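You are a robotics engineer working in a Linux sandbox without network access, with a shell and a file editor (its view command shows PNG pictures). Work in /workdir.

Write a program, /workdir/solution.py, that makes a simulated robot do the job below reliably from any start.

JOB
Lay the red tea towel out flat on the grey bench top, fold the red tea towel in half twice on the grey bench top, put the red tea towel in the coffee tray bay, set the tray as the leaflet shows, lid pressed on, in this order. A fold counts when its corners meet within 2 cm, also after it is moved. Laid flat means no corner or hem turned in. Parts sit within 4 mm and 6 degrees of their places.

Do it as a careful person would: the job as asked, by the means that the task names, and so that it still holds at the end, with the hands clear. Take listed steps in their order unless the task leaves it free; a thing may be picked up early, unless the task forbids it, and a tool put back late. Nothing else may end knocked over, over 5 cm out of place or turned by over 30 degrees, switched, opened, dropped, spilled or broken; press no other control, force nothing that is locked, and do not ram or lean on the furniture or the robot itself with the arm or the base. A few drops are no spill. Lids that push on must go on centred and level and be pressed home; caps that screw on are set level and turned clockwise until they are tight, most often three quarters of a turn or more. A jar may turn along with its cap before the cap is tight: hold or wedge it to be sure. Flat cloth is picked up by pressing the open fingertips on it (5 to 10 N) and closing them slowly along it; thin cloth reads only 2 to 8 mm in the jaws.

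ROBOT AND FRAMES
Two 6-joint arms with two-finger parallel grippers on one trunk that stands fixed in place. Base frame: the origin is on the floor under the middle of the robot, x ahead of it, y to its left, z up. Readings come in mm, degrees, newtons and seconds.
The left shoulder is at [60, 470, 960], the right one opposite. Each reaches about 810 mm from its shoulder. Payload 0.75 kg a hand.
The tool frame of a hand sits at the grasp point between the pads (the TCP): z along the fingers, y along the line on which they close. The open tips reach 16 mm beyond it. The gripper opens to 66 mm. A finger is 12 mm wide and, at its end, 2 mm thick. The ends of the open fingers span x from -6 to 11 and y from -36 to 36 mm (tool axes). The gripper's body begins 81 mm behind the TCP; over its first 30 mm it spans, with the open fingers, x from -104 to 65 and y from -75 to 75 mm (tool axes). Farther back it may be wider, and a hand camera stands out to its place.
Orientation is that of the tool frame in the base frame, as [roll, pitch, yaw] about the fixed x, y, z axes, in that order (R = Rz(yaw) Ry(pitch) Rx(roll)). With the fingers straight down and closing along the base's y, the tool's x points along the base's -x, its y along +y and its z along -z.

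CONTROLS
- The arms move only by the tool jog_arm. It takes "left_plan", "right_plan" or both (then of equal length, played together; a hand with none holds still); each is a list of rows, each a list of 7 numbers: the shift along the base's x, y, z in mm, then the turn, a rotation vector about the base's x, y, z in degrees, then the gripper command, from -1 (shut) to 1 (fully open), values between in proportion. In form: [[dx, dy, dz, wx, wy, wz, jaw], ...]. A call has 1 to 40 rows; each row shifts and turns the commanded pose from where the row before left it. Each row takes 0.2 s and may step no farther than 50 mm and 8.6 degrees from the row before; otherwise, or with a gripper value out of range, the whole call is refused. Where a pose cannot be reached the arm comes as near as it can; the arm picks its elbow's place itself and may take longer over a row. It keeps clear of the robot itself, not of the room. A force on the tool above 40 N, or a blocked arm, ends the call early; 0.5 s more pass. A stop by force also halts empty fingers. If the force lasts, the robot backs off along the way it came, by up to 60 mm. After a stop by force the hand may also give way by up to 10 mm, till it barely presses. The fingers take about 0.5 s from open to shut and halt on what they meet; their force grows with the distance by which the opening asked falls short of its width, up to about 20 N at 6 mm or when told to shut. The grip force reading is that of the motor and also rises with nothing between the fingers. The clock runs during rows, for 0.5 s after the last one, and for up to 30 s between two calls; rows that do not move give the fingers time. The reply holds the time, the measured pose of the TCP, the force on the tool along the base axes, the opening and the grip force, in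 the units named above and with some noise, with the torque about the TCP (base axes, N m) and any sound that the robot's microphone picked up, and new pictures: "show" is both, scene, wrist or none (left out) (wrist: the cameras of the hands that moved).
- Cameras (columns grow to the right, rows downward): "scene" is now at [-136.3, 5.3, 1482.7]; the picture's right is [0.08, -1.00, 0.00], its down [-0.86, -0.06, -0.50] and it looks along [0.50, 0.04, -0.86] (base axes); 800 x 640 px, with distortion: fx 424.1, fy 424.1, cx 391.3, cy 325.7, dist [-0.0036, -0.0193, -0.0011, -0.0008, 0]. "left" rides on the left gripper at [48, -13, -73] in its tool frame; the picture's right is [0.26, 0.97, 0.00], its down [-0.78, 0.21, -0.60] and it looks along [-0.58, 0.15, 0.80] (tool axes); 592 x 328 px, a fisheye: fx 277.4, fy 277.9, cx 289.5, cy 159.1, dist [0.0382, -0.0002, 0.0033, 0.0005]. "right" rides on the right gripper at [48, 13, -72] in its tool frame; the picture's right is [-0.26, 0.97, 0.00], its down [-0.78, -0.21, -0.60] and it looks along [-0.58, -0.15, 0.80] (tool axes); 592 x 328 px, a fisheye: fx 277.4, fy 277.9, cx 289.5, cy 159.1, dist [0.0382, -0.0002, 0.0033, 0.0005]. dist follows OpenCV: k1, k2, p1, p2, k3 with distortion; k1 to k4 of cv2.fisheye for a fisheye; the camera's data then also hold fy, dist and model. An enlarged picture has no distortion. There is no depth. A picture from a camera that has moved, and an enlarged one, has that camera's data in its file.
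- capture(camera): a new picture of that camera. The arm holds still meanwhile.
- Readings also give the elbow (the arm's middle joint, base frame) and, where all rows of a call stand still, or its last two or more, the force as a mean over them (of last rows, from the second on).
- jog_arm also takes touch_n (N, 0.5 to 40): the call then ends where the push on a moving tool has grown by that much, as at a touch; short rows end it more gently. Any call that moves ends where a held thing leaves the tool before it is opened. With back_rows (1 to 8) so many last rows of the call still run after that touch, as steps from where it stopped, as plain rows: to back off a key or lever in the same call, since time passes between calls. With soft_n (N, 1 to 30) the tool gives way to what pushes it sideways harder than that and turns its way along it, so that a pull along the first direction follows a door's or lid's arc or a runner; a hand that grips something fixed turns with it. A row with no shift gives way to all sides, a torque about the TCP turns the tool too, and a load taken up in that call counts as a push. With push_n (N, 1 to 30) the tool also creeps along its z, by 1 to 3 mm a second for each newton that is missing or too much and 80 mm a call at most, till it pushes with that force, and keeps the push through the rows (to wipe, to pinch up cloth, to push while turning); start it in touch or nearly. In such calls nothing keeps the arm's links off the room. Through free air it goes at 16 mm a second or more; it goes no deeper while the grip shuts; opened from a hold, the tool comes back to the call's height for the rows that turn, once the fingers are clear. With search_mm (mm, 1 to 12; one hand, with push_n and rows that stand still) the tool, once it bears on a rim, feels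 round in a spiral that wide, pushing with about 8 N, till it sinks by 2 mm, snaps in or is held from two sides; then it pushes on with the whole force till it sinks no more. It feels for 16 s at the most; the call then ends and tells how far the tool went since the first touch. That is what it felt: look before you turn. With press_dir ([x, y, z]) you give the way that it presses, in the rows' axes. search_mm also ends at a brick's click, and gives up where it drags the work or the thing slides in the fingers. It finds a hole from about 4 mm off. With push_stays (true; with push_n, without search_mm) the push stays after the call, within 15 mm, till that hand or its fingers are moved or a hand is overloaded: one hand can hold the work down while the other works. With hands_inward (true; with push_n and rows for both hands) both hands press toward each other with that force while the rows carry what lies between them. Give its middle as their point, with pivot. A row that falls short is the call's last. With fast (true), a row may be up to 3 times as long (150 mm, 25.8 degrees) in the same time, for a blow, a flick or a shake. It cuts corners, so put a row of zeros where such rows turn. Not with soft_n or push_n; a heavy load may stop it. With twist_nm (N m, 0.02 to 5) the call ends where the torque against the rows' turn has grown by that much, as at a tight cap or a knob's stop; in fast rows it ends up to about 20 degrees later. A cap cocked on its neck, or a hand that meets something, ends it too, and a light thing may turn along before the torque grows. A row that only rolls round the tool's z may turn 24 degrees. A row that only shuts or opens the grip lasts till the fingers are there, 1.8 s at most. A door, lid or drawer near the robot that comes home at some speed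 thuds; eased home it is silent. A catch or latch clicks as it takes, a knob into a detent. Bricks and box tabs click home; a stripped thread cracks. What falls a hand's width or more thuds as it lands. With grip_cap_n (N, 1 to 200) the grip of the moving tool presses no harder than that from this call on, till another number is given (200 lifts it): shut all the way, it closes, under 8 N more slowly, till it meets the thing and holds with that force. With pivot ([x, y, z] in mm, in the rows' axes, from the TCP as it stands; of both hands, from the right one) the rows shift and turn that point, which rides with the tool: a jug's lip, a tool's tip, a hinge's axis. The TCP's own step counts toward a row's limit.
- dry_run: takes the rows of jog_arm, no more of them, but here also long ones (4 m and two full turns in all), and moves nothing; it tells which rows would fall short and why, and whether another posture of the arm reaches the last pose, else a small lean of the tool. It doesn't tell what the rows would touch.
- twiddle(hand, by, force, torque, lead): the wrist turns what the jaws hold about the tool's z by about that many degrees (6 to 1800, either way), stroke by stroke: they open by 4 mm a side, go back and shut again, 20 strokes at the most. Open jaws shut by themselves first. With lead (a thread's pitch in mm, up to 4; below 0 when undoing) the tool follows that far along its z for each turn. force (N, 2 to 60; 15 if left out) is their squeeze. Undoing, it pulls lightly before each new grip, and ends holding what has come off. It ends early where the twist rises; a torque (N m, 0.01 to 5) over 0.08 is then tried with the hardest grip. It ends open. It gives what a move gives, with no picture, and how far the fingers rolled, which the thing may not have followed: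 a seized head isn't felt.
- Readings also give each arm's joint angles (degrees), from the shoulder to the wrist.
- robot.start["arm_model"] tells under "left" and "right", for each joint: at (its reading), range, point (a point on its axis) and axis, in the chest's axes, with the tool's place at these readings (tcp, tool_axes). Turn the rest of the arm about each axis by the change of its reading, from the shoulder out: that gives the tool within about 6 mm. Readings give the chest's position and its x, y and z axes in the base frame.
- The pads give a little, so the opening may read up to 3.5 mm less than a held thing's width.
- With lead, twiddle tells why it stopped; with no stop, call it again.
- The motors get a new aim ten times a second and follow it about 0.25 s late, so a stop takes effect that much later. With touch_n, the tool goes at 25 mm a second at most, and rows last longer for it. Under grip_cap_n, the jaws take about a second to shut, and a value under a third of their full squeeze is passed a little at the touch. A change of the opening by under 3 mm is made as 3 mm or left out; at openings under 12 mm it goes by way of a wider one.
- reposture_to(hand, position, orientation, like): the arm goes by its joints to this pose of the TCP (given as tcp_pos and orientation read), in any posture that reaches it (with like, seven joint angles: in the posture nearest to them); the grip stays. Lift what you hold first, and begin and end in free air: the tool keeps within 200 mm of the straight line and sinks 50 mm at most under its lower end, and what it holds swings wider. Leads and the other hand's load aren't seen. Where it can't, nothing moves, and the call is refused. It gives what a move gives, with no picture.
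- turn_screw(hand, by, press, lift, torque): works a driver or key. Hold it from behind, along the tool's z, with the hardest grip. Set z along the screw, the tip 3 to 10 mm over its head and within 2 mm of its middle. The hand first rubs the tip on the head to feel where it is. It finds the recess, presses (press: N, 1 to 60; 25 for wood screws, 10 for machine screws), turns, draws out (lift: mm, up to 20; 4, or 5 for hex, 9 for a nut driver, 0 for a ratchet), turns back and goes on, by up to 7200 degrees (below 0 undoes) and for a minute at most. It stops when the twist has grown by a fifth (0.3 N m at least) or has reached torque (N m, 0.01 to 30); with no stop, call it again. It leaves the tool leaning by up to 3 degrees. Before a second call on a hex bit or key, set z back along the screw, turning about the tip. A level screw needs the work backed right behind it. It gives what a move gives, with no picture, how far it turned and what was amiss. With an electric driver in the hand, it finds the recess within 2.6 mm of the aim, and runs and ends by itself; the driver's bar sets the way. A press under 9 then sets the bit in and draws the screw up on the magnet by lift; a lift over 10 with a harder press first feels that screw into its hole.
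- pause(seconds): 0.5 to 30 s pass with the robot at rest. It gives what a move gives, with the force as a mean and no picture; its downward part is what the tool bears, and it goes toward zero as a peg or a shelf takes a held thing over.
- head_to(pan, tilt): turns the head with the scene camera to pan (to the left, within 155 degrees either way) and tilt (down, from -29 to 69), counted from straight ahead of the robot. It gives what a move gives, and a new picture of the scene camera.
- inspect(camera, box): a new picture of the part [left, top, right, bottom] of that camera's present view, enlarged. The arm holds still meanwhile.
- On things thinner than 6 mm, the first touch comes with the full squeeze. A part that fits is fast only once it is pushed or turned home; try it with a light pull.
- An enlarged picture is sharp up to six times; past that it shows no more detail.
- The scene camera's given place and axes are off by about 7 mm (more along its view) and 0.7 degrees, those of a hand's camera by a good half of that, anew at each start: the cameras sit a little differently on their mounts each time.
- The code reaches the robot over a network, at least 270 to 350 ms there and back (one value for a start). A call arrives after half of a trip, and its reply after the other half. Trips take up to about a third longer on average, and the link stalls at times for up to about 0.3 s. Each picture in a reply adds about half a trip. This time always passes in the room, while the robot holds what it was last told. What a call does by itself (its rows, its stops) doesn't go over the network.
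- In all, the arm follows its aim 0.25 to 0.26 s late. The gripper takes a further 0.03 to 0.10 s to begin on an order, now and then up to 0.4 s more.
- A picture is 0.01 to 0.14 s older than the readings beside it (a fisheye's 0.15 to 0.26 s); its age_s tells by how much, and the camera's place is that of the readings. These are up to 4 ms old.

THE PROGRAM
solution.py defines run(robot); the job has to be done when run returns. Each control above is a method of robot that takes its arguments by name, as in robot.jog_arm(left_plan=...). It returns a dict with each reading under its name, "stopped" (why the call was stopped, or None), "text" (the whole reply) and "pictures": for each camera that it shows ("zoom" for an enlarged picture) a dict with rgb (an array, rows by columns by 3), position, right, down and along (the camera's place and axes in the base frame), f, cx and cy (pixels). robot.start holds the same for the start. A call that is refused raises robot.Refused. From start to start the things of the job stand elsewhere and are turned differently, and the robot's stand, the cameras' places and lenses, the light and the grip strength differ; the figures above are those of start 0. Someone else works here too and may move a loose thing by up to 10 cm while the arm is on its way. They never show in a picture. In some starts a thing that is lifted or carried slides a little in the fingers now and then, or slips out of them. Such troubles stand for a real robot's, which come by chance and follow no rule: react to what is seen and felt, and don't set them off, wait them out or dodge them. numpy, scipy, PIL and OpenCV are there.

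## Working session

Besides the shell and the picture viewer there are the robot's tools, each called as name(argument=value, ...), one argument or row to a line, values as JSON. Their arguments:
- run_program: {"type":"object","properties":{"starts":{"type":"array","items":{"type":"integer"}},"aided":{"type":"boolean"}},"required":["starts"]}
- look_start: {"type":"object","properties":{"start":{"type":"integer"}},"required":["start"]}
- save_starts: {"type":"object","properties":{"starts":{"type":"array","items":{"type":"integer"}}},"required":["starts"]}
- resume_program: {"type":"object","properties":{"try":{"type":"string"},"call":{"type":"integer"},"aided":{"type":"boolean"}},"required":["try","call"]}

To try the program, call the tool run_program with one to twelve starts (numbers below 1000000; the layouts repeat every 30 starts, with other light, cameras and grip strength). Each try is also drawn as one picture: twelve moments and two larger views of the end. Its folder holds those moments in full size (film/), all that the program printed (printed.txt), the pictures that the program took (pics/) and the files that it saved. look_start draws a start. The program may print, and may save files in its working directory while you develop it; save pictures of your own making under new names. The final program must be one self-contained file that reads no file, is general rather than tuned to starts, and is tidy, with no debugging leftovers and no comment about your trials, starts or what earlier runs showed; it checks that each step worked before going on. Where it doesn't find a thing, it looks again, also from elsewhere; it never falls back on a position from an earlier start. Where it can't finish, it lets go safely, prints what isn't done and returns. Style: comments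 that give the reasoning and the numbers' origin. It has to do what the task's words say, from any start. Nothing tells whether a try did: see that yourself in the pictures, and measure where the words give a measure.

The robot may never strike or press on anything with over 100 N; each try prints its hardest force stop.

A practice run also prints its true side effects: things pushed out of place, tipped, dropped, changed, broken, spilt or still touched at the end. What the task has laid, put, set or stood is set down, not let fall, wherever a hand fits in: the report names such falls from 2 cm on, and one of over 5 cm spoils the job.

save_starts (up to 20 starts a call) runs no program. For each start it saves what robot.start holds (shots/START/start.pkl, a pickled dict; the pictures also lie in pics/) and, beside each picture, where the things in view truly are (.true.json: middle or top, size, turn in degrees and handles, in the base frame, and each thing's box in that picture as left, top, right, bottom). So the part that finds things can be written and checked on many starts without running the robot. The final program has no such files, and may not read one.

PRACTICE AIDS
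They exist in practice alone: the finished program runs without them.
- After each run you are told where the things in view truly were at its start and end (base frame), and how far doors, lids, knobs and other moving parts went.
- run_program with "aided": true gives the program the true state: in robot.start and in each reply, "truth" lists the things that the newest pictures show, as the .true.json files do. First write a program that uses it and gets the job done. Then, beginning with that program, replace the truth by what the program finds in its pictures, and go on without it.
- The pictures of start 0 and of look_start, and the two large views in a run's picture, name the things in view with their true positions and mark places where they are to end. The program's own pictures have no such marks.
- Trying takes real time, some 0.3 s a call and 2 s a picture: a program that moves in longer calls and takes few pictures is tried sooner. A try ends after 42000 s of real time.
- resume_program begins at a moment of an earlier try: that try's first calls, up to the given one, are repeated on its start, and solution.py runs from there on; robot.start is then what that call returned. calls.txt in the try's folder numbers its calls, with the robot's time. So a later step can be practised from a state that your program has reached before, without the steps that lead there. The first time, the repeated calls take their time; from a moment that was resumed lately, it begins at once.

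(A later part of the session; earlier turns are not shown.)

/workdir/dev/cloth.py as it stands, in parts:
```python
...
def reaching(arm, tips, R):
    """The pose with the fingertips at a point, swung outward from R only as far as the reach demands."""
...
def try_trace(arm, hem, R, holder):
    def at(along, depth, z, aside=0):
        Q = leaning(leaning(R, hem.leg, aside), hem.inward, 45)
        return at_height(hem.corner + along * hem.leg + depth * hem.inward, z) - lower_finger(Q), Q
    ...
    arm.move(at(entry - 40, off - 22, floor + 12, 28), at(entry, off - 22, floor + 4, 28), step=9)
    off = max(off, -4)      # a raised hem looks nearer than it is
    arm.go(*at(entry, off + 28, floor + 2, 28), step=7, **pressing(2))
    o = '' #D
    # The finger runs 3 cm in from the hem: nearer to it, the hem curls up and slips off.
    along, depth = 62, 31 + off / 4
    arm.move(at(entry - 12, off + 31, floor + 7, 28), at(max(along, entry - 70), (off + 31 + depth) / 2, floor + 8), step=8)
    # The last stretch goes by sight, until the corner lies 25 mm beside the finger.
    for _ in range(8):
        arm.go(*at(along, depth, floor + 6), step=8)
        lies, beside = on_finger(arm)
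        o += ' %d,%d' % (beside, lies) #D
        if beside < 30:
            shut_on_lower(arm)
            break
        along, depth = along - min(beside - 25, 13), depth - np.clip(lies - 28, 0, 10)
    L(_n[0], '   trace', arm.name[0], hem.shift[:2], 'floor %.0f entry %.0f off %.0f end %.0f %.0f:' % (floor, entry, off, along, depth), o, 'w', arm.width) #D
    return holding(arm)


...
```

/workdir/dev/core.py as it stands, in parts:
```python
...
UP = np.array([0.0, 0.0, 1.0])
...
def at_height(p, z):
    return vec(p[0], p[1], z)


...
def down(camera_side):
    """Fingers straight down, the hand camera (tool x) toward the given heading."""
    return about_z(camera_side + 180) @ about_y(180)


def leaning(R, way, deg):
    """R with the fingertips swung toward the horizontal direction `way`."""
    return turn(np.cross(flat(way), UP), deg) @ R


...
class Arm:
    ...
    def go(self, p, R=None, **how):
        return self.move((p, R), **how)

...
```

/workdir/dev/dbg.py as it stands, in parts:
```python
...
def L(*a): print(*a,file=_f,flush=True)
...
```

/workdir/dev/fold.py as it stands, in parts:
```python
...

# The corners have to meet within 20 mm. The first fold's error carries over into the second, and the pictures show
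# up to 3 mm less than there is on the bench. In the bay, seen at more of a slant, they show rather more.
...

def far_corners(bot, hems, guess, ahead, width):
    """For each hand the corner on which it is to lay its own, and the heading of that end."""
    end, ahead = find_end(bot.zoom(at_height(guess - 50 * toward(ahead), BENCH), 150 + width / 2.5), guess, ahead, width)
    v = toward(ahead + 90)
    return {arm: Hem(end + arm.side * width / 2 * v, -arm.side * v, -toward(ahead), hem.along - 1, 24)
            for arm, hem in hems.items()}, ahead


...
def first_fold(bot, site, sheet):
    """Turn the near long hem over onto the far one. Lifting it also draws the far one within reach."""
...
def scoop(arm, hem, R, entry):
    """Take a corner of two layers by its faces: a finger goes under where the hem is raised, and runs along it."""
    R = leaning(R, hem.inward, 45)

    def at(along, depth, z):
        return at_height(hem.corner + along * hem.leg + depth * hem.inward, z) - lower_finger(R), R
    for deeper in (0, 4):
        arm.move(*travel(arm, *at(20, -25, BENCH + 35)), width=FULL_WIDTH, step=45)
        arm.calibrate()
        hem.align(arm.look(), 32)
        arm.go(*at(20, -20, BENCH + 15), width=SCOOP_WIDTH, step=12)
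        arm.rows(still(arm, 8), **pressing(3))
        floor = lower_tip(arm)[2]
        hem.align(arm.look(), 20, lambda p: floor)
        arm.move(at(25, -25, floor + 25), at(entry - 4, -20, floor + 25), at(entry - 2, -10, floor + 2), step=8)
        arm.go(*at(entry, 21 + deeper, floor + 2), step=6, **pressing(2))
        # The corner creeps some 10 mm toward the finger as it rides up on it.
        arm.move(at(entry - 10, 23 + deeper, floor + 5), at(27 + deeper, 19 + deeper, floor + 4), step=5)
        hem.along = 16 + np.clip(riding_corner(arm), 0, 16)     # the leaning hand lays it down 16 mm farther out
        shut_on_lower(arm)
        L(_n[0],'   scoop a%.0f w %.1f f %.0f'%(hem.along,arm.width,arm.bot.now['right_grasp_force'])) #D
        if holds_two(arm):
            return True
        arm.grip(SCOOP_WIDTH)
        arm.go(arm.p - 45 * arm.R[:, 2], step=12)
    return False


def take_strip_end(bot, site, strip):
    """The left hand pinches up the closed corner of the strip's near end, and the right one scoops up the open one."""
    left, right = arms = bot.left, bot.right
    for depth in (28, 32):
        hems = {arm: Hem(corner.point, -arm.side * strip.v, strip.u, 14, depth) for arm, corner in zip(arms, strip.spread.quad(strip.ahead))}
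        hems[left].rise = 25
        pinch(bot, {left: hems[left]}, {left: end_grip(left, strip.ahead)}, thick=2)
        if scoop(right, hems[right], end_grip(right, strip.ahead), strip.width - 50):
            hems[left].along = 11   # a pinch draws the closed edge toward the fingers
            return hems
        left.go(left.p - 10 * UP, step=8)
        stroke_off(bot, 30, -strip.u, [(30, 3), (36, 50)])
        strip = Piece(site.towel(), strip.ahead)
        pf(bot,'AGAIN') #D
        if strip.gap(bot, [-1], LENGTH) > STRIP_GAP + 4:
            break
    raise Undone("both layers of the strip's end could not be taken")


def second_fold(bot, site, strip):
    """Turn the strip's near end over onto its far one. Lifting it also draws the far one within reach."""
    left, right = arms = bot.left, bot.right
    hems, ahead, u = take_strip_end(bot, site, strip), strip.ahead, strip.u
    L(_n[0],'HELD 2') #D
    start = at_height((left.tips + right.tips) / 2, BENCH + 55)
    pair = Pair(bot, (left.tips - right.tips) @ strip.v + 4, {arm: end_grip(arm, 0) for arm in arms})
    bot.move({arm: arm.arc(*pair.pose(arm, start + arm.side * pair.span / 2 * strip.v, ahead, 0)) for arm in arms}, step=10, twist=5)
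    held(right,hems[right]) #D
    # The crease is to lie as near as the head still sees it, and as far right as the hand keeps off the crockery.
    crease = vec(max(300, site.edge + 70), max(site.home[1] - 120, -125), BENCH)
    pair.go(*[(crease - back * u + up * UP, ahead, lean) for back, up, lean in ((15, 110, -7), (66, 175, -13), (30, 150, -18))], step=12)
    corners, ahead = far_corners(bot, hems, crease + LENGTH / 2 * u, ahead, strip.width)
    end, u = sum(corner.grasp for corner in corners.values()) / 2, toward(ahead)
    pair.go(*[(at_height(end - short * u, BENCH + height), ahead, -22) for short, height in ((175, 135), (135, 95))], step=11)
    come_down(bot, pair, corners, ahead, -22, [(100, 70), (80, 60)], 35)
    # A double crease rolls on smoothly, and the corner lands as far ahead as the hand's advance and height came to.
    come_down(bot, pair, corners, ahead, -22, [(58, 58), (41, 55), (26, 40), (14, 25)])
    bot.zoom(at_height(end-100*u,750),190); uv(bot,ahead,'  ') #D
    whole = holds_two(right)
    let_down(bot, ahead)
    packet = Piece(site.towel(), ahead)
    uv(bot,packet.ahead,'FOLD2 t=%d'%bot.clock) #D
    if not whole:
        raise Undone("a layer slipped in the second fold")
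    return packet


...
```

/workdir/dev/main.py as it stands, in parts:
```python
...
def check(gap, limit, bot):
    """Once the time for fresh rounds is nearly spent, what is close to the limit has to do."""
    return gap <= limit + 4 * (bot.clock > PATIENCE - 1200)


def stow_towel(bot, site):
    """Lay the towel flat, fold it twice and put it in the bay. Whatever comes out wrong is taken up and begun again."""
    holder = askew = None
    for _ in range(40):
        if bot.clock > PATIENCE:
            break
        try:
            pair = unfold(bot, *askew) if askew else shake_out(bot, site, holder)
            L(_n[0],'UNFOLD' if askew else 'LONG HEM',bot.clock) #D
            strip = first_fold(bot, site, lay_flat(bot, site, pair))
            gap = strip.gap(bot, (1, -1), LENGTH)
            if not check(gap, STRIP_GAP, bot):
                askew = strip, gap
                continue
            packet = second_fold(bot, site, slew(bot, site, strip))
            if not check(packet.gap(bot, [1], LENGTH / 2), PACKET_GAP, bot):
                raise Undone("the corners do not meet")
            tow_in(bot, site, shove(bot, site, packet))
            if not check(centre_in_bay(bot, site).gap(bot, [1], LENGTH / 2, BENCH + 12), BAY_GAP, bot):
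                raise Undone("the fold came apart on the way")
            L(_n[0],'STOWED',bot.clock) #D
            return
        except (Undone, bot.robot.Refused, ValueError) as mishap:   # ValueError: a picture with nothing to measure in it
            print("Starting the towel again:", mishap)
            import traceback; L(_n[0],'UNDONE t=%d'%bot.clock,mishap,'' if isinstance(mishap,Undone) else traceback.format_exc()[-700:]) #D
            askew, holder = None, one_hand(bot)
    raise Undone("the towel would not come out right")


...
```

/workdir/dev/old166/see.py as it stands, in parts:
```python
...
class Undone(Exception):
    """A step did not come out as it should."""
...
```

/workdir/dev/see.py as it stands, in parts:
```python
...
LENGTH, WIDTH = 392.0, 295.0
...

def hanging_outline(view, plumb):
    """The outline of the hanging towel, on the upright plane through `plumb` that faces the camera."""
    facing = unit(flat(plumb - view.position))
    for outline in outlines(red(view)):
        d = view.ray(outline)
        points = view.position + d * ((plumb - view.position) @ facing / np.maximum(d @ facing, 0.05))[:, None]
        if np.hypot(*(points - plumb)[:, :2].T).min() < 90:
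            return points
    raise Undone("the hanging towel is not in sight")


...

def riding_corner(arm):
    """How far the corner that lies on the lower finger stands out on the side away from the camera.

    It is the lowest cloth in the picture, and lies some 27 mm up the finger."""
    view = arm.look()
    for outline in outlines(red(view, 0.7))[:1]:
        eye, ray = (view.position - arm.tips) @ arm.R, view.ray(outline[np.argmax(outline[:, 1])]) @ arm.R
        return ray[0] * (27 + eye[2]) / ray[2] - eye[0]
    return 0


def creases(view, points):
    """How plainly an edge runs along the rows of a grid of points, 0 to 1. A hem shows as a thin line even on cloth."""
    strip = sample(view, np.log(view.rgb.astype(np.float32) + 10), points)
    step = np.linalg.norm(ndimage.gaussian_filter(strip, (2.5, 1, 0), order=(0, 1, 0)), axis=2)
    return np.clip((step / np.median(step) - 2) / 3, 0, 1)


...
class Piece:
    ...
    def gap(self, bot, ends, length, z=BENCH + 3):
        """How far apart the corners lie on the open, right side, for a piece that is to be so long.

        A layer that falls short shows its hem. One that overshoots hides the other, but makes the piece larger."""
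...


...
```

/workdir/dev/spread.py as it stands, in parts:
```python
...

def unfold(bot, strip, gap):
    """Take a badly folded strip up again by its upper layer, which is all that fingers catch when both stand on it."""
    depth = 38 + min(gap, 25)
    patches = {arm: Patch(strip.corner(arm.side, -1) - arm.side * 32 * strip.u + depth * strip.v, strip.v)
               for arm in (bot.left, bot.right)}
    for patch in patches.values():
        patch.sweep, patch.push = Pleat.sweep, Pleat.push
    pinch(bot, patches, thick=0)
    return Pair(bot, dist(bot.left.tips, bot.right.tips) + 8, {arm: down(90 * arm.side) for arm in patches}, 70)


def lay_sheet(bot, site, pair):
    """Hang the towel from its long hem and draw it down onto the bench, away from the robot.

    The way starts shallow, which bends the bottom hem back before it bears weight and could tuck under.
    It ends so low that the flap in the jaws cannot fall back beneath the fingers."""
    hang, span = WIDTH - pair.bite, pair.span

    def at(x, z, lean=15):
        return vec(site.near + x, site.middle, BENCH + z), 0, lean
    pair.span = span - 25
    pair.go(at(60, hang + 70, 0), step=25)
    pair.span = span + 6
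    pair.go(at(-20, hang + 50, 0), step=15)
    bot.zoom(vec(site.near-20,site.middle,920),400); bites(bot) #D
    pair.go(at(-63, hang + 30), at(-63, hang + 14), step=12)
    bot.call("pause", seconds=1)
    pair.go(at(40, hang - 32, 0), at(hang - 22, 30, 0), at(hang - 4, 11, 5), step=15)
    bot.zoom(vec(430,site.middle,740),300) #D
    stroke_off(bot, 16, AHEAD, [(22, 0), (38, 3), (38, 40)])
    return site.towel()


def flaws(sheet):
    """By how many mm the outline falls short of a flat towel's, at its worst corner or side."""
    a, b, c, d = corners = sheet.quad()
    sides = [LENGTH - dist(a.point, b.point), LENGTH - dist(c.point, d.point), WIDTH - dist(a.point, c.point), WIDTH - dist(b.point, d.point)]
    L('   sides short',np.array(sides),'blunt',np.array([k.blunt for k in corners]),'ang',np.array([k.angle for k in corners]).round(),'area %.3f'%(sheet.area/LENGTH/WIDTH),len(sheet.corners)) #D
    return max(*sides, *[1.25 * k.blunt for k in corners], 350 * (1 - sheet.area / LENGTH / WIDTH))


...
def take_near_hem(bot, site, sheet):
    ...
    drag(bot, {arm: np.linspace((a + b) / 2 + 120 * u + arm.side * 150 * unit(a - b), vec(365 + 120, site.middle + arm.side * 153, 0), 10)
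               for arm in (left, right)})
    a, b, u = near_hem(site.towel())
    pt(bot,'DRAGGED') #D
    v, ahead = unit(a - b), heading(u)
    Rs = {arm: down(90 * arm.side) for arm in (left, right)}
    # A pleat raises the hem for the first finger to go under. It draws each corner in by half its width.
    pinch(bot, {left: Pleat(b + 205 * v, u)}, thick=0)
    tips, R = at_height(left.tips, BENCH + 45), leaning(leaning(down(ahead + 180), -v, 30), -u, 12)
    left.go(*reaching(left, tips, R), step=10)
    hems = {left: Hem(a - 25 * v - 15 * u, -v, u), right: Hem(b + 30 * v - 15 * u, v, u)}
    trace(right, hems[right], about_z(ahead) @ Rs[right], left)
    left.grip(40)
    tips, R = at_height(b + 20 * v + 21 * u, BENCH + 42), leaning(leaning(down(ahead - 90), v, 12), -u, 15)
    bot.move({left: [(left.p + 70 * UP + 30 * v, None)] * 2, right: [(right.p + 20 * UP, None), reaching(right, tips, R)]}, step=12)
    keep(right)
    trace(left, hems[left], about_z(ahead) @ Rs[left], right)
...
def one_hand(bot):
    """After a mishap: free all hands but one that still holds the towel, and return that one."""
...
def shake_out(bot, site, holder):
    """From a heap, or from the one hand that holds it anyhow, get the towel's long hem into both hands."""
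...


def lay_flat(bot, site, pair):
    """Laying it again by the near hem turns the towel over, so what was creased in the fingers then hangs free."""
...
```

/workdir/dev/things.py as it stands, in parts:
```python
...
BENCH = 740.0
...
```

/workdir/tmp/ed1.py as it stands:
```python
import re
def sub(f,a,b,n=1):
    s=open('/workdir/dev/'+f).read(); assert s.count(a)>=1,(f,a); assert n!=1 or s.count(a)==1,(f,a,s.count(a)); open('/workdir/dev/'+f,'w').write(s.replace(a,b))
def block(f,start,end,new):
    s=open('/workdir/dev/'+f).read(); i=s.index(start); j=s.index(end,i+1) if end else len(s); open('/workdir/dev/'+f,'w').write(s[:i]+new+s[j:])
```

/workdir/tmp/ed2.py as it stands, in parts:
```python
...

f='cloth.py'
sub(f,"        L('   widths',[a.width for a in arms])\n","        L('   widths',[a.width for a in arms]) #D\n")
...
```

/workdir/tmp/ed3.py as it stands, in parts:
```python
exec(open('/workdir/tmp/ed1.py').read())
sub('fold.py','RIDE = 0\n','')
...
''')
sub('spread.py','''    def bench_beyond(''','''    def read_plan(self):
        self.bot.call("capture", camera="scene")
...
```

View /workdir/tmp/m.png

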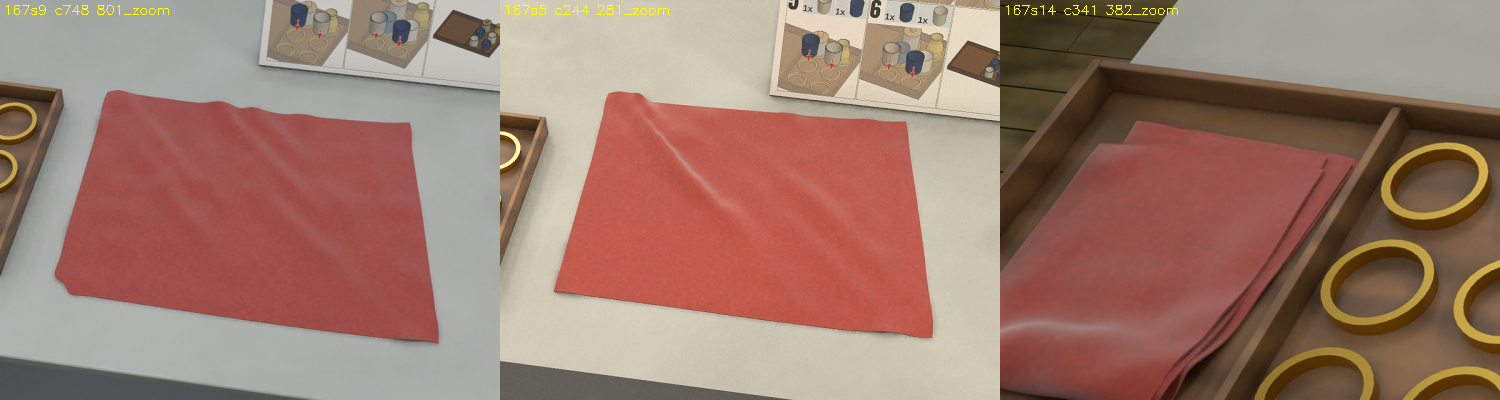

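```bash
cd /workdir && cp dev/cloth.py dev/cloth_167.py && cp dev/fold.py dev/fold_167.py && cp dev/spread.py dev/spread_167.py && cat > tmp/ed9.py <<'E'
exec(open('/workdir/tmp/ed1.py').read())
# 1
block('see.py','def riding_corner','def creases','')
sub('fold.py',"        hem.along = 16 + np.clip(riding_corner(arm), 0, 16)     # the leaning hand lays it down 16 mm farther out\n","")
sub('fold.py',"            hems[left].along = 11   # a pinch draws the closed edge toward the fingers\n",
 "            hems[left].along, hems[right].along = 20, 19    # how far beside the leaning fingers the edges come to lie\n")
sub('fold.py',"[(58, 58), (41, 55), (26, 40), (14, 25)]","[(64, 58), (47, 55), (32, 40), (20, 25)]")
block('fold.py',"# The corners have to meet","\n\n\ndef far_corners",
"""# The corners have to meet within 20 mm, and the pictures tell their distance to about 3 mm. Towing adds a little.
STRIP_GAP, PACKET_GAP, BAY_GAP = 17, 16, 17""")
sub('fold.py',"> STRIP_GAP + 4:","> STRIP_GAP + 2:")
# 2
block('spread.py','def unfold','def lay_sheet','')
sub('main.py',"    holder = askew = None\n","    holder = None\n")
block('main.py',"            pair = unfold","            packet = second_fold",
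"""            pair = shake_out(bot, site, holder)
            L(_n[0],'LONG HEM',bot.clock) #D
            strip = first_fold(bot, site, lay_flat(bot, site, pair))
            if not check(strip.gap(bot, (1, -1), LENGTH), STRIP_GAP, bot):
                raise Undone("the first fold is askew")
""")
sub('main.py',"askew, holder = None, one_hand(bot)","holder = one_hand(bot)")
# 3
sub('spread.py',"at_height(left.tips, BENCH + 45), leaning(leaning(down(ahead + 180)","at_height(left.tips + 18 * u + 20 * v, BENCH + 58), leaning(leaning(down(ahead + 180)")
sub('cloth.py',"""        if beside < 30:
""","""        if not lies:
            break
        if beside < 30:
""")
# 5
sub('spread.py',"*[1.25 * k.blunt for k in corners], 350 * (1 - sheet.area / LENGTH / WIDTH))","*[2 * k.blunt for k in corners], 20 * (len(sheet.corners) - 4), 350 * (1 - sheet.area / LENGTH / WIDTH))")
E
python3 tmp/ed9.py; grep -h "trace" runs/167_*/log.txt | sed -E 's/ +/ /g' | cut -c1-150; grep -h "sides short" runs/167_*/log.txt | sed -E 's/ +/ /g'
```

```text
191 trace r [-26. 24.9] floor 740 entry 104 off -4 end 29 30: 40,0 40,0 32,0 23,0 w 2.5
213 trace l [ 13. -15.] floor 749 entry 290 off 18 end 10 36: 40,20 40,18 40,14 40,8 16,17 w 1.8
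492 trace r [-23.6 23.4] floor 740 entry 108 off -4 end 30 30: 40,0 40,0 31,0 27,5 w 2.2
512 trace l [1.1 5. ] floor 750 entry 310 off 31 end 23 26: 40,39 40,31 40,23 20,28 w 1.7
176 trace r [-21.2 12.7] floor 748 entry 117 off -4 end 23 22: 40,30 40,32 40,30 22,23 w 1.6
198 trace l [-17.8 -11.3] floor 744 entry 291 off 18 end 10 32: 40,30 40,29 40,26 40,26 29,28 w 1.6
490 trace r [-7. -2.] floor 748 entry 130 off -4 end 10 30: 40,0 40,0 40,0 40,0 17,1 w 0.0
510 trace r [-30. 1.] floor 748 entry 127 off -4 end 23 30: 40,0 40,0 40,0 24,0 w 0.0
532 trace r [-37. 5.] floor 789 entry 123 off -4 end 10 30: 40,0 40,0 40,0 40,0 26,0 w 0.0
180 trace r [-15. 11.] floor 744 entry 119 off -4 end 23 29: 40,23 40,29 40,23 18,33 w 1.8
202 trace l [-13. 6.] floor 748 entry 312 off 35 end 10 31: 40,33 40,32 40,26 40,26 23,20 w 1.9
191 trace r [ -4.2 -22. ] floor 744 entry 150 off 0 end 30 27: 40,28 40,29 31,31 22,31 w 1.6
215 trace l [ -5.1 -11.9] floor 746 entry 290 off 13 end -3 33: 40,25 40,23 40,29 40,25 40,23 20,25 w 1.9
777 trace r [-2. -0.] floor 744 entry 133 off 0 end 30 30: 40,23 40,29 31,23 29,24 w 1.8
799 trace l [-11. -1.1] floor 746 entry 302 off 25 end 10 27: 40,26 40,31 40,34 40,29 19,29 w 1.8
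282 trace r [-20. -0.7] floor 743 entry 132 off -4 end 36 22: 40,36 40,24 20,25 w 1.9
304 trace l [-14. 3.2] floor 746 entry 306 off 34 end 18 22: 40,45 40,35 40,25 30,15 26,16 w 1.9
363 trace r [-11. -0.9] floor 743 entry 127 off -1 end 23 29: 40,23 40,30 40,25 26,29 w 1.7
385 trace l [ 8. -1.1] floor 746 entry 303 off 13 end 10 24: 40,32 40,34 40,21 40,26 16,16 w 1.7
672 trace r [-18. 1.9] floor 743 entry 128 off -2 end 23 30: 40,0 40,1 40,1 25,0 w 0.0
692 trace r [-32. 2.9] floor 742 entry 127 off 1 end 23 31: 40,0 40,0 40,0 22,7 w 1.9
714 trace l [9. 9.] floor 745 entry 313 off 14 end 10 28: 40,32 40,31 40,26 40,20 25,25 w 1.9
180 trace r [-26.8 24.2] floor 740 entry 107 off -4 end 36 30: 40,0 40,0 27,0 w 0.0
196 trace r [-45.8 32.3] floor 756 entry 98 off -4 end 49 30: 40,0 18,3 w 0.0
218 trace r [-41.6 58.3] floor 799 entry 85 off -4 end 10 30: 40,2 40,2 40,4 40,8 24,4 w 0.0
407 trace r [-28.2 19.7] floor 740 entry 112 off -4 end 36 30: 40,0 40,0 23,25 w 0.0
429 trace r [-43.3 28.6] floor 786 entry 103 off -4 end 10 30: 40,21 40,24 40,23 40,18 23,21 w 0.0
451 trace r [-42.3 32.6] floor 799 entry 98 off -4 end 10 30: 40,0 40,6 40,3 40,12 26,4 w 0.0
169 trace r [1.1 5. ] floor 742 entry 126 off 10 end 31 34: 40,22 40,22 30,27 25,20 w 1.8
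187 trace l [ 1.5 37. ] floor 744 entry 340 off 34 end 36 24: 40,40 40,33 23,24 w 1.8
607 trace r [-4. 6.] floor 741 entry 123 off 13 end 31 34: 40,23 40,23 30,4 22,27 w 0.0
625 trace r [-20. 7.] floor 743 entry 123 off 8 end 43 33: 40,19 31,23 27,16 w 0.0
645 trace r [-33. 8.] floor 742 entry 121 off 8 end 30 33: 40,25 40,27 31,0 25,6 w 0.0
159 trace r [-30. 5.7] floor 740 entry 126 off -4 end 36 20: 40,40 40,28 24,25 w 1.8
183 trace l [-13.8 -27.1] floor 745 entry 277 off 19 end 3 36: 40,22 40,16 40,16 40,18 32,17 24,17 w 1.6
471 trace r [-35.9 -6.5] floor 740 entry 135 off -4 end 27 30: 40,27 40,25 34,23 24,3 w 1.8
497 trace l [-15.5 -35.2] floor 746 entry 267 off 18 end -11 34: 40,11 40,26 40,27 40,22 40,29 33,25 25,22 w 1.8
743 trace r [-29.9 -12.4] floor 741 entry 137 off -4 end 26 30: 40,28 40,25 35,27 27,0 w 2.0
178 trace r [ -3.1 -14. ] floor 742 entry 142 off 6 end 23 32: 40,24 40,24 40,22 20,31 w 1.4
204 trace l [0.1 9. ] floor 745 entry 312 off 3 end -16 32: 40,18 40,16 40,14 40,9 40,1 40,1 21,1 w 0.0
226 trace l [-7.8 31.1] floor 744 entry 335 off 13 end 10 34: 40,23 40,23 40,15 40,14 26,18 w 2.0
286 trace r [-15.1 -17.9] floor 742 entry 148 off 9 end 36 22: 40,33 40,34 24,30 w 1.8
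306 trace l [-2. -5.] floor 745 entry 301 off 22 end 23 34: 40,31 40,27 40,28 29,27 w 1.4
626 trace r [-14. -14.] floor 742 entry 144 off 12 end 36 28: 40,31 40,31 24,29 w 1.8
644 trace l [-19. 15.] floor 745 entry 319 off 35 end 36 28: 40,36 40,32 28,20 w 1.8
302 trace r [-9. 8.] floor 746 entry 120 off -4 end 23 30: 40,18 40,25 40,26 20,35 w 1.6
326 trace l [14. -2.9] floor 745 entry 302 off 15 end 3 28: 40,35 40,18 40,24 40,25 32,21 25,14 w 0.0
348 trace l [-22. 5.9] floor 744 entry 310 off 29 end 18 33: 40,31 40,30 40,25 30,24 26,25 w 1.8
592 trace r [ 7.3 11.8] floor 747 entry 118 off -4 end 23 29: 40,25 40,29 40,28 28,30 w 1.8
614 trace l [14.8 -7.4] floor 745 entry 298 off 4 end 15 28: 40,32 40,26 40,25 33,20 24,23 w 1.6
676 trace r [0.9 9. ] floor 746 entry 119 off -2 end 23 30: 40,19 40,21 40,17 20,24 w 1.8
702 trace l [ 7. -2.9] floor 744 entry 299 off 23 end -2 37: 40,17 40,23 40,20 40,17 30,13 32,22 24,22 w 1.8
260 trace r [-10.8 31.1] floor 749 entry 99 off -3 end 23 30: 40,0 40,0 40,0 25,1 w 0.0
280 trace r [-21.7 37.2] floor 749 entry 93 off -4 end 23 30: 40,0 40,0 40,0 24,0 w 0.0
300 trace r [-33.7 38.2] floor 762 entry 92 off -4 end 38 30: 40,0 31,0 30,0 26,0 w 0.0
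453 trace r [-7.6 23.1] floor 750 entry 108 off -4 end 23 29: 40,13 40,29 40,27 24,28 w 1.6
473 trace l [7.1 4.9] floor 740 entry 309 off 26 end 23 24: 40,32 40,35 40,30 26,22 w 1.6
747 trace r [-12.1 23. ] floor 749 entry 108 off -4 end 23 30: 40,14 40,28 40,23 21,31 w 1.6
187 trace r [17. 9.9] floor 748 entry 121 off -4 end 23 30: 40,14 40,20 40,27 29,28 w 1.6
209 trace l [-4. 5.] floor 741 entry 312 off 35 end 10 37: 40,31 40,24 40,21 40,22 27,24 w 1.6
704 trace r [17. -8.] floor 748 entry 137 off -4 end 17 27: 40,22 40,31 40,27 31,26 25,25 w 1.2
730 trace l [-7. -3.] floor 741 entry 302 off 31 end -11 37: 40,30 40,23 40,18 40,22 40,13 33,16 27,21 w 1.8
790 trace r [-15.8 18.2] floor 748 entry 111 off -4 end 29 24: 40,29 40,33 32,26 26,27 w 1.8
814 trace l [-5.1 -7.9] floor 741 entry 297 off 33 end 2 30: 40,35 40,30 40,23 40,27 33,18 29,21 w 1.6
 sides short [-4.7 11.7 -2.4 -1.6] blunt [1.2 2.1 5.9 2.7] ang [92. 91. 87. 96.] area 0.998 4
 sides short [-5.4 5.8 -7.7 -4.5] blunt [1.6 1.3 3.2 1. ] ang [89. 89. 88. 90.] area 1.006 4
 sides short [ -7.9 -4.7 216.4 180.3] blunt [ 2.7 3. 20.7 3.6] ang [ 90. 90. 140. 75.] area 0.365 5
 sides short [ 1.4 10. -7.6 -0.7] blunt [5. 0.9 4.4 1. ] ang [83. 93. 82. 92.] area 0.985 4
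 sides short [ -4.6 1.9 146.2 161.6] blunt [2.1 5.1 7.5 5.6] ang [90. 85. 81. 71.] area 0.446 5
 sides short [ 9.7 7.6 -4.1 -4.7] blunt [3.7 1.4 3.2 3.7] ang [88. 88. 93. 97.] area 0.995 4
 sides short [-4.4 6.4 -2.9 -1.3] blunt [1.5 2.3 2.8 1.2] ang [93. 88. 84. 97.] area 0.998 4
 sides short [-1.2 0.4 -3.8 -0.6] blunt [2.3 0.7 1.5 1.8] ang [91. 94. 90. 91.] area 1.010 4
 sides short [102.2 22.9 28.6 -3.8] blunt [ 0. 2.3 14.5 2.6] ang [153. 90. 50. 87.] area 0.795 5
 sides short [ 4.1 4.3 -3.2 2.4] blunt [1.6 0.4 2.1 1.7] ang [94. 88. 88. 94.] area 0.994 4
 sides short [-2.8 15.2 0.1 29.5] blunt [ 1.6 5.8 10.6 20.3] ang [101. 108. 90. 54.] area 0.910 5
 sides short [-3.5 0.8 2.4 -4.1] blunt [3.3 3.8 1.8 6.6] ang [98. 87. 94. 89.] area 1.010 4
 sides short [ 2. 15.2 -6.5 3. ] blunt [2.5 3.4 2.2 3.8] ang [ 90. 100. 91. 85.] area 0.981 4
 sides short [-3.9 4.2 0.8 -2. ] blunt [3.6 3.8 1.1 3.5] ang [95. 90. 92. 92.] area 1.010 4
 sides short [ 4.9 6.7 -1.7 1.3] blunt [2. 1.3 2.4 2.2] ang [91. 85. 90. 91.] area 0.977 4
 sides short [-3.1 13.9 -6.2 1.3] blunt [2.3 1.6 5.1 3.8] ang [91. 91. 86. 85.] area 0.978 4
 sides short [-0. 13.6 0.3 -3.1] blunt [4.7 1.2 1.4 7.2] ang [79. 89. 88. 91.] area 0.975 4
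 sides short [-0.3 -3.6 1. -9.5] blunt [0.1 1.4 4.1 3.8] ang [90. 90. 89. 75.] area 0.995 4
 sides short [-54.9 35.7 31.5 225.4] blunt [ 2.9 5.3 6.4 11.3] ang [85. 77. 91. 80.] area 0.648 4
 sides short [-1.5 -1.8 -0.2 -2.8] blunt [1.2 2. 3.1 2.1] ang [92. 90. 85. 87.] area 0.999 4
 sides short [-0.3 5.9 5.6 0.2] blunt [1.7 1.3 3.2 2.6] ang [91. 92. 98. 88.] area 0.990 4
 sides short [-1.2 5.7 -4.8 -2.3] blunt [1.5 1.3 1.5 1.9] ang [ 92. 93. 82. 100.] area 1.005 4
 sides short [ 4.5 3.6 -1.3 -6.1] blunt [2.5 3.6 2.6 3.3] ang [88. 91. 90. 86.] area 0.992 4
 sides short [-5.3 32.8 4.4 68.9] blunt [10.5 3.1 0.3 3.9] ang [98. 97. 93. 86.] area 0.829 4
 sides short [-4.2 24.2 -5.6 43.3] blunt [1.3 1.8 3.4 0. ] ang [89. 92. 89. 26.] area 0.892 4
 sides short [-5.6 6.1 -9.6 -3.1] blunt [0.5 4.1 9.2 2.9] ang [91. 86. 78. 91.] area 0.992 4
 sides short [ 1.6 0.7 1.7 -0.5] blunt [2. 4.8 0.9 1.5] ang [97. 87. 94. 90.] area 1.000 4
 sides short [ 74.1 13.5 132.2 4.5] blunt [0. 4.1 5.3 1. ] ang [179. 97. 83. 91.] area 0.760 5
 sides short [ 4.3 9.5 -3.7 1.6] blunt [0.9 3.1 3. 1.6] ang [91. 91. 86. 88.] area 0.979 4
 sides short [-3.2 7.6 2.1 89.2] blunt [2.4 3.2 2.3 1.9] ang [91. 92. 91. 89.] area 0.865 6
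 sides short [-4.5 0.9 -4.1 2.3] blunt [0.8 1.9 2.8 3. ] ang [88. 88. 89. 95.] area 1.004 4
 sides short [12.8 9. 55.5 -4.4] blunt [ 6.4 2.9 13.2 4.1] ang [112. 91. 70. 95.] area 0.898 5
 sides short [-5.2 5. 2.7 8.4] blunt [1.7 1.3 2. 2.2] ang [93. 92. 92. 86.] area 0.983 4
 sides short [ 0.2 -0.2 0.8 -1.4] blunt [2.2 1.9 1.7 3. ] ang [87. 96. 95. 89.] area 1.009 4
 sides short [-2.6 -1.7 4.4 -7.1] blunt [2.2 3.4 3.2 1.7] ang [90. 89. 95. 83.] area 0.996 4
 sides short [-4.1 32.8 -3.2 7.7] blunt [ 4.8 1.5 10.4 6.8] ang [91. 92. 90. 47.] area 0.922 4
 sides short [-6.9 5.9 6.7 0.1] blunt [8.4 1.5 7.5 2.2] ang [112. 90. 81. 84.] area 0.994 5
```

```bash
cd /workdir && cat > tmp/ed10.py <<'E'
exec(open('/workdir/tmp/ed1.py').read())
sub('cloth.py',"""    for _ in range(8):
        arm.go(*at(along, depth, floor + 6), step=8)
""","""    for look in range(8):
        arm.go(*at(along, depth, floor + 6), step=8)
""")
sub('cloth.py',"""        if not lies:
            break
""","""        if look == 0 and lies < 3:      # the finger has not got under: the hem has to be held higher and tauter
            holder.go(*reaching(holder, holder.tips + 15 * (hem.leg + hem.inward + UP), holder.R), step=8)
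            break
""")
sub('see.py','''def hanging_outline(view, plumb):
    """The outline of the hanging towel, on the upright plane through `plumb` that faces the camera."""''',
'''def hanging_outline(view, plumb, from_above):
    """The outline of the hanging towel, on the upright plane through `plumb` that faces the camera.

    From close by it comes into the picture from above, which tells it from red things in the room behind."""''')
E
python3 tmp/ed10.py; grep -n "catch" runs/167_*/log.txt | sed -E 's/ +/ /g' | cut -c1-120 | grep "w 0.0"; cat dev/core.py | sed -n 1,384p
```

```text
runs/167_start13/log.txt:98:558 catch r [ 355.3 -32.3 1119.2] len 279 w 0.0 true d [149. 183. 287. 307.]
runs/167_start13/log.txt:99:578 catch r [ 372.4 -9.4 1126.3] len 283 w 0.0 true d [151. 184. 288. 310.]
runs/167_start13/log.txt:102:645 catch l [ 354.4 -66. 1035.1] len 444 w 0.0 true d [ 27. 240. 377. 457.]
runs/167_start14/log.txt:11:77 catch l [ 386.3 64. 1046. ] len 435 w 0.0 true d [ 31. 248. 376. 470.]
runs/167_start15/log.txt:78:365 catch r [219.2 48.7 990. ] len 492 w 0.0 true d [ 82. 183. 280. 334.]
runs/167_start15/log.txt:88:395 catch r [219.1 48.5 990. ] len 490 w 0.0 true d [ 85. 187. 285. 339.]
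runs/167_start15/log.txt:98:425 catch r [221.2 52.3 990. ] len 490 w 0.0 true d [ 82. 183. 282. 335.]
runs/167_start15/log.txt:108:455 catch r [217.1 45.2 990. ] len 489 w 0.0 true d [ 84. 186. 287. 339.]
runs/167_start15/log.txt:119:491 catch r [215.9 44.8 990. ] len 492 w 0.0 true d [ 84. 185. 285. 338.]
runs/167_start15/log.txt:129:521 catch r [217.4 46.1 990. ] len 493 w 0.0 true d [ 85. 188. 288. 341.]
runs/167_start16/log.txt:95:559 catch r [220.3 44.5 990. ] len 486 w 0.0 true d [ 14. 243. 346. 446.]
runs/167_start2/log.txt:75:533 catch r [ 303.4 -14.6 1161.9] len 319 w 0.0 true d [144. 147. 319. 326.]
runs/167_start2/log.txt:76:553 catch r [ 364.3 -8.8 1132.9] len 319 w 0.0 true d [121. 150. 323. 325.]
runs/167_start2/log.txt:77:575 catch r [ 305. -88.7 1159.3] len 322 w 0.0 true d [130. 146. 323. 325.]
runs/167_start2/log.txt:78:595 catch r [ 358. -14.1 1139. ] len 318 w 0.0 true d [122. 153. 325. 326.]
runs/167_start2/log.txt:88:701 catch l [ 378.2 99.8 1023.7] len 459 w 0.0 true d [ 30. 234. 363. 457.]
runs/167_start3/log.txt:70:335 catch l [ 362.9 -161.1 1056.1] len 423 w 0.0 true d [ 79. 207. 292. 353.]
runs/167_start5/log.txt:81:469 catch l [ 371.8 61.6 1138.8] len 345 w 0.0 true d [ 11. 24. 361. 368.]
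runs/167_start6/log.txt:7:39 catch r [ 363.1 -5.8 1234. ] len 108 w 0.0 true d [109. 118. 133. 140.]
runs/167_start6/log.txt:8:59 catch r [ 369.3 122.1 1232.1] len 109 w 0.0 true d [115. 121. 121. 144.]
runs/167_start7/log.txt:20:163 catch l [ 268.4 -159.6 990. ] len 489 w 0.0 true d [ 27. 254. 337. 447.]
runs/167_start7/log.txt:46:351 catch l [ 339.3 59.6 1045.9] len 439 w 0.0 true d [ 17. 257. 354. 465.]
runs/167_start7/log.txt:103:618 catch l [ 311.7 31.6 1137.3] len 345 w 0.0 true d [ 38. 214. 295. 372.]
runs/167_start9/log.txt:11:77 catch l [ 368.1 99.9 1108. ] len 372 w 0.0 true d [ 39. 250. 322. 437.]
runs/167_start9/log.txt:66:354 catch r [ 345.8 -43. 1134. ] len 233 w 0.0 true d [ 84. 89. 264. 265.]
runs/167_start9/log.txt:68:407 catch l [ 372.2 35.6 1172.8] len 309 w 0.0 true d [ 29. 41. 333. 336.]
runs/167_start9/log.txt:70:460 catch r [ 335.5 -58.4 1133.6] len 346 w 0.0 true d [ 27. 41. 348. 357.]
runs/167_start9/log.txt:72:521 catch l [ 357.5 -4.6 1149.9] len 332 w 0.0 true d [ 53. 57. 336. 349.]
import copy

import cv2
import numpy as np
from scipy import ndimage
from scipy.optimize import least_squares, linear_sum_assignment
from scipy.spatial.transform import Rotation

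# ---------------------------------------------------------------------------
# Geometry (mm, degrees, base frame)
# ---------------------------------------------------------------------------

UP = np.array([0.0, 0.0, 1.0])


def vec(*a):
    return np.array(a, float)


def unit(v):
    v = np.asarray(v, float)
    return v / (np.linalg.norm(v) + 1e-12)


def flat(v):
    return vec(v[0], v[1], 0)


def at_height(p, z):
    return vec(p[0], p[1], z)


def dist(a, b):
    """Distance as seen from above."""
    return float(np.hypot(a[0] - b[0], a[1] - b[1]))


def heading(v):
    return float(np.degrees(np.arctan2(v[1], v[0])))


def toward(deg):
    return vec(np.cos(np.radians(deg)), np.sin(np.radians(deg)), 0)


def wrap(deg):
    return (deg + 180) % 360 - 180


def turn(axis, deg):
    return Rotation.from_rotvec(unit(axis) * deg, degrees=True).as_matrix()


def about_y(deg):
    return turn([0, 1, 0], deg)


def about_z(deg):
    return turn(UP, deg)


def rotation_vector(R):
    return Rotation.from_matrix(R).as_rotvec(degrees=True)


def between(R0, R1, t):
    return Rotation.from_rotvec(rotation_vector(R1 @ R0.T) * t, degrees=True).as_matrix() @ R0


def down(camera_side):
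    """Fingers straight down, the hand camera (tool x) toward the given heading."""
    return about_z(camera_side + 180) @ about_y(180)


def leaning(R, way, deg):
    """R with the fingertips swung toward the horizontal direction `way`."""
    return turn(np.cross(flat(way), UP), deg) @ R


# ---------------------------------------------------------------------------
# Cameras
# ---------------------------------------------------------------------------

class View:
    """One picture with the geometry of the camera that took it."""

    def __init__(self, pic):
        self.rgb = np.ascontiguousarray(pic["rgb"])
        self.position = np.array(pic["position"], float)
        self.axes = np.column_stack([pic["right"], pic["down"], pic["along"]]).astype(float)
        self.f = vec(pic["f"], pic.get("fy", pic["f"]))
        self.centre = vec(pic["cx"], pic["cy"])
        self.k = np.array(pic.get("dist", np.zeros(5)), float)
        self.fisheye = pic.get("model") == "fisheye"

    def corrected(self, error):
        """The same picture from a camera shifted (mm) and turned (degrees) about its own axes."""
        view = copy.copy(self)
        view.position = self.position + self.axes @ error[:3]
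        view.axes = self.axes @ Rotation.from_rotvec(error[3:], degrees=True).as_matrix()
        return view

    def _bend(self, xy):
        x, y = xy[..., 0], xy[..., 1]
        k1, k2, p1, p2, k3 = self.k
        r2 = x * x + y * y
        s = 1 + r2 * (k1 + r2 * (k2 + r2 * k3))
        return np.stack([x * s + 2 * p1 * x * y + p2 * (r2 + 2 * x * x),
                         y * s + p1 * (r2 + 2 * y * y) + 2 * p2 * x * y], -1)

    def _spread(self, t):
        return 1 + sum(k * t ** (2 * i + 2) for i, k in enumerate(self.k))

    def pixel(self, points):
        d = (np.asarray(points, float) - self.position) @ self.axes
        if self.fisheye:
            r = np.hypot(d[..., 0], d[..., 1]) + 1e-9
            t = np.arctan2(r, d[..., 2])
            xy = d[..., :2] * (t * self._spread(t) / r)[..., None]
        else:
            xy = self._bend(d[..., :2] / np.maximum(d[..., 2:], 1e-3))
        return self.centre + self.f * xy

    def ray(self, uv):
        seen = (np.asarray(uv, float) - self.centre) / self.f
        if self.fisheye:
            r = np.linalg.norm(seen, axis=-1, keepdims=True) + 1e-9
            t = r
            for _ in range(6):
                t = r / self._spread(t)
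            d = np.concatenate([seen / r * np.sin(t), np.cos(t)], -1)
        else:
            xy = seen
            for _ in range(6):
                xy = xy + seen - self._bend(xy)
            d = np.concatenate([xy, np.ones_like(xy[..., :1])], -1)
            d /= np.linalg.norm(d, axis=-1, keepdims=True)
        return d @ self.axes.T

    def on_level(self, uv, z):
        d = self.ray(uv)
        return self.position + d * ((z - self.position[2]) / np.minimum(d[..., 2], -1e-3))[..., None]


# ---------------------------------------------------------------------------
# Arms
# ---------------------------------------------------------------------------

# Link lengths and the upper arm's crank, as robot.start["arm_model"] gives them.
UPPER_ARM, FOREARM, HAND, CRANK = 305.9, 300.0, 200.0, 11.31
TIP = 16.0          # the fingertips reach this far beyond the TCP
TIPS = vec(4, 0, TIP)
# Outline of a finger's end as its camera sees it (tool axes, y from the jaw's face), measured in a hand picture.
FINGER = np.array([[13.2, 8.5, -4], [9, 1, TIP], [9, 0.3, TIP], [-1, 0.3, TIP], [-5.4, 0.3, -9]])
FULL_WIDTH = 66.0
# Half the play that friction leaves between aim and reading in waist, shoulder and elbow.
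PLAY = vec(0.25, 0.58, 0.48)
# The joints' stiffness in N mm per degree, which matches how the force grows when the hand presses.
STIFFNESS = vec(750, 4600, 4000, 175, 650, 175)


class Arm:
    """One arm. Every move is planned from the measured pose, with the joints' play taken up."""

    def __init__(self, bot, name):
        self.bot, self.name = bot, name
        self.side = 1 if name == "left" else -1
        self.shoulder = vec(60, 470 * self.side, 960)
        self.slack = np.zeros(3)    # the side of its play on which each joint rests, -1 to 1
        self.strain = np.zeros(6)   # how far each joint's command lies beyond it while the hand bears on something
        self.jaw = 1.0 if self.width > 30 else -1.0
        self.camera_error = np.zeros(6)

    p = property(lambda self: np.array(self.bot.now[self.name + "_tcp_pos"], float))
    R = property(lambda self: Rotation.from_euler("xyz", self.bot.now[self.name + "_orientation"], degrees=True).as_matrix())
    tips = property(lambda self: self.p + self.R @ TIPS)
    width = property(lambda self: self.bot.now[self.name + "_gripper_width"])
    force = property(lambda self: np.array(self.bot.now[self.name + "_ft_force"], float))

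    def bearing(self, p):
        return heading(flat(p) - self.shoulder)

    def radial(self, p, pitch, roll=0):
        """The tool in the arm's own plane: pitch 0 is level, 90 down; roll 0 has the camera below."""
        return about_z(self.bearing(p)) @ about_y(90 + pitch) @ about_z(roll)

    def joints(self, p, R):
        """Waist, shoulder, elbow, forearm roll, wrist pitch and wrist roll for a pose."""
        w = p - HAND * R[:, 2] - self.shoulder
        d = min(np.linalg.norm(w), UPPER_ARM + FOREARM - 0.01)
        lift = np.degrees(np.arccos((UPPER_ARM ** 2 + d * d - FOREARM ** 2) / (2 * UPPER_ARM * d)))
        bend = np.degrees(np.arccos((d * d - UPPER_ARM ** 2 - FOREARM ** 2) / (2 * UPPER_ARM * FOREARM)))
        waist = heading(w)
        shoulder = np.degrees(np.arctan2(np.hypot(w[0], w[1]), w[2])) - lift - CRANK
        M = (about_z(waist) @ about_y(shoulder + bend + CRANK)).T @ R
        pitch, roll = np.degrees(np.arccos(np.clip(M[2, 2], -1, 1))), heading(M[:, 2])
        N = (about_z(roll) @ about_y(pitch)).T @ M
        return vec(waist, shoulder, bend + CRANK, roll, pitch, heading(N[:, 0]))

    def pose(self, q):
        waist = about_z(q[0])
        fore = waist @ about_y(q[1] + q[2])
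        R = fore @ about_z(q[3]) @ about_y(q[4]) @ about_z(q[5])
        upper = waist @ about_y(q[1] + CRANK)
        return self.shoulder + UPPER_ARM * upper[:, 2] + FOREARM * fore[:, 2] + HAND * R[:, 2], R

    def reaches(self, p, R):
        """True with a few degrees in hand at the shoulder (70), elbow and wrist (126, 175) limits."""
        q = self.joints(p, R)
        return q[1] < 66 and q[2] > 28 and abs(q[3]) < 168 and 8 < q[4] < 121 and abs(q[5]) < 168

    def _aim(self, p, R):
        """The command that brings the arm to rest at a pose, given its sag and its play."""
        q = self.joints(p, R) + self.strain
        q[:3] += vec(0, -0.0022 * dist(p, self.shoulder), -0.5) + PLAY * self.slack
        return self.pose(q)

    def aims(self, way):
        """Commands for the present pose and for each (p, R) of a way."""
        p0, R0 = self.p, self.R
        out = [self._aim(p0, R0)]
        self.strain = np.zeros(6)
        for p, R in way:
            p, R = np.asarray(p, float), R0 if R is None else R
            t = 1 - min(1.0, 15 / (np.linalg.norm(p - p0) + 1e-6))
            change = (self.joints(p, R) - self.joints(p0 + (p - p0) * t, between(R0, R, t)))[:3]
            self.slack = np.where(np.abs(change) > 0.09, np.sign(change), self.slack)
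            out.append(self._aim(p, R))
            p0, R0 = p, R
        return out

    def arc(self, p, R, n=8, start=None):
        """Waypoints along which all joints turn evenly, so that the wrist never flips."""
        q0, q1 = self.joints(*(start or (self.p, self.R))), self.joints(p, R)
        return [self.pose(q0 + (q1 - q0) * t) for t in np.linspace(0, 1, n + 1)[1:]]

    def move(self, *way, **how):
        return self.bot.move({self: way}, **how)

    def go(self, p, R=None, **how):
        return self.move((p, R), **how)

    def load(self, force):
        """Press with the fingertips by so much more. Each joint takes up just its share, so they do not skid."""
        q = self.joints(self.p, self.R)
        levers = np.array([(p + R @ TIPS - self.tips) / np.radians(0.1) for p, R in map(self.pose, q + 0.1 * np.eye(6))])
        p0, R0 = self.pose(q + self.strain)
        self.strain = self.strain + levers @ force / STIFFNESS
        p1, R1 = self.pose(q + self.strain)
        if self.rows([[*(p1 - p0) / 3, *rotation_vector(R1 @ R0.T) / 3, self.jaw]] * 3 + still(self, 3))["stopped"]:
            self.strain = np.zeros(6)
        return self.strain.any()

    def settle(self, p, R, within=1.5, tries=4, **how):
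        """Go to a pose and correct until the reading agrees with it."""
        for _ in range(tries):
            self.go(p, R, **how)
            if np.linalg.norm(self.p - p) < within:
                break

    def rows(self, rows, **options):
        return self.bot.rows({self: rows}, **options)

    def grip(self, width, **options):
        return self.rows([[0, 0, 0, 0, 0, 0, jaw_for(width)]], **options)

    def swing(self, p, R, **how):
        return self.move(*self.arc(p, R), **how)

    def look(self):
        return View(self.bot.call("capture", camera=self.name)["pictures"][self.name]).corrected(self.camera_error)

    def calibrate(self):
        """Find the open fingertips in the hand's picture and put its camera right by them.

        The fingers are dark, so this needs something lighter behind them; it tells whether that was so."""
        view = View(self.bot.call("capture", camera=self.name)["pictures"][self.name])
        light = np.log(cv2.GaussianBlur(view.rgb.max(2).astype(np.float32), (0, 0), 0.7) + 10)
        points, seen, search = [], [], 26
        for side in (-1, 1):
            outline = self.p + ((FINGER + [0, self.width / 2, 0]) * [1, side, 1]) @ self.R.T
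            uv = view.pixel(outline)
            left, top = origin = np.floor(uv.min(0)).astype(int) - 5
            columns, rows = np.ceil(uv.max(0)).astype(int) + 6 - origin
            edge = np.zeros((rows, columns), np.float32)
            for a, b in zip(uv[:-1], uv[1:]):
                outward = 1.5 * side * unit([a[1] - b[1], b[0] - a[0]])
                for point in np.linspace(a, b, 2 * int(np.linalg.norm(b - a)) + 2):
                    for sign in (1, -1):
                        edge[tuple(np.round(point + sign * outward - origin).astype(int)[::-1])] += sign
            window = light[top - search:top + rows + search, left - search:left + columns + search]
            _, contrast, _, at = cv2.minMaxLoc(cv2.matchTemplate(window, edge / edge.clip(0).sum(), cv2.TM_CCORR))
            if contrast < 0.4:
                return False
            points.append(outline[2])
            seen.append(uv[2] + at - search)
        likely = vec(2.5, 2.5, 4, 0.35, 0.35, 0.35)     # the size of the mount's errors, as specified
        self.camera_error = least_squares(
            lambda e: np.concatenate([(view.corrected(e).pixel(points) - seen).ravel(), e / likely]), np.zeros(6)).x
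        return True


def still(arm, n):
    return [[0, 0, 0, 0, 0, 0, arm.jaw]] * n


def jaw_for(width):
    return float(np.clip(2 * width / FULL_WIDTH - 1, -1, 1))


class Undone(Exception):
    """A step did not come out as it should."""


class Bot:
    """The robot with its latest readings."""

    def __init__(self, robot):
        self.robot = robot
        self.now = dict(robot.start)
        self.scene = self.facing = None
        self.scene_error = np.zeros(6)
        self.left, self.right = Arm(self, "left"), Arm(self, "right")

    clock = property(lambda self: self.now["clock"])

    def call(self, control, **arguments):
        reply = getattr(self.robot, control)(**arguments)
        self.now.update(reply)
        if "scene" in reply.get("pictures", {}):
            self.scene = View(reply["pictures"]["scene"]).corrected(self.scene_error)
        return reply

    def rows(self, plans, **options):
        for arm, rows in plans.items():
            arm.jaw = rows[-1][6]
        return self.call("jog_arm", **{arm.name + "_plan": np.array(rows, float).tolist() for arm, rows in plans.items()},
                         **options)

    def move(self, ways, step=35, twist=7.5, width=None, **options):
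        """Move one arm or both in step through their waypoints; `step` is mm per 0.2 s row."""
        aims = {arm: arm.aims(way) for arm, way in ways.items()}
        plans = {arm: [] for arm in ways}
        for i in range(len(next(iter(ways.values())))):
            legs = {arm: np.concatenate([a[i + 1][0] - a[i][0], rotation_vector(a[i + 1][1] @ a[i][1].T)])
                    for arm, a in aims.items()}
            n = int(np.ceil(max(max(np.linalg.norm(leg[:3]) / step, np.linalg.norm(leg[3:]) / twist, 1)
                                for leg in legs.values())))
            for arm, leg in legs.items():
                if width is not None:
                    arm.jaw = jaw_for(width)
                plans[arm] += [(leg / n).tolist() + [arm.jaw]] * n
        for first in range(0, len(next(iter(plans.values()))), 40):
            reply = self.rows({arm: rows[first:first + 40] for arm, rows in plans.items()}, **options)
            if reply["stopped"]:
                break
        return reply

    def face(self, pan, tilt):
        if (pan, tilt) != self.facing:
            self.call("head_to", pan=pan, tilt=tilt)
            self.facing = pan, tilt

    def zoom(self, point, size):
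        """An enlarged picture, `size` scene pixels wide, around a point."""
        rows, columns = self.scene.rgb.shape[:2]
        half = np.minimum(vec(size, 0.8 * size), vec(columns, rows)) / 2
        middle = np.clip(self.scene.pixel(point), half, vec(columns, rows) - half)
        box = [int(a) for a in (*(middle - half), *(middle + half))]
        return View(self.call("inspect", camera="scene", box=box)["pictures"]["zoom"]).corrected(self.scene_error)


def look_for(bot, name, pan, tilt, find):
    """What `find` returns with the head turned so. Where it finds nothing, the head looks again from either side."""
    for aside, lower in ((0, 0), (20, 4), (-20, -4)):
        bot.face(pan + aside, tilt + lower)
        try:
            found = find()
        except Undone:
            continue
        if found is not None:
            bot.face(pan, tilt)
            return found
    raise Undone(name + " is not in sight")
```

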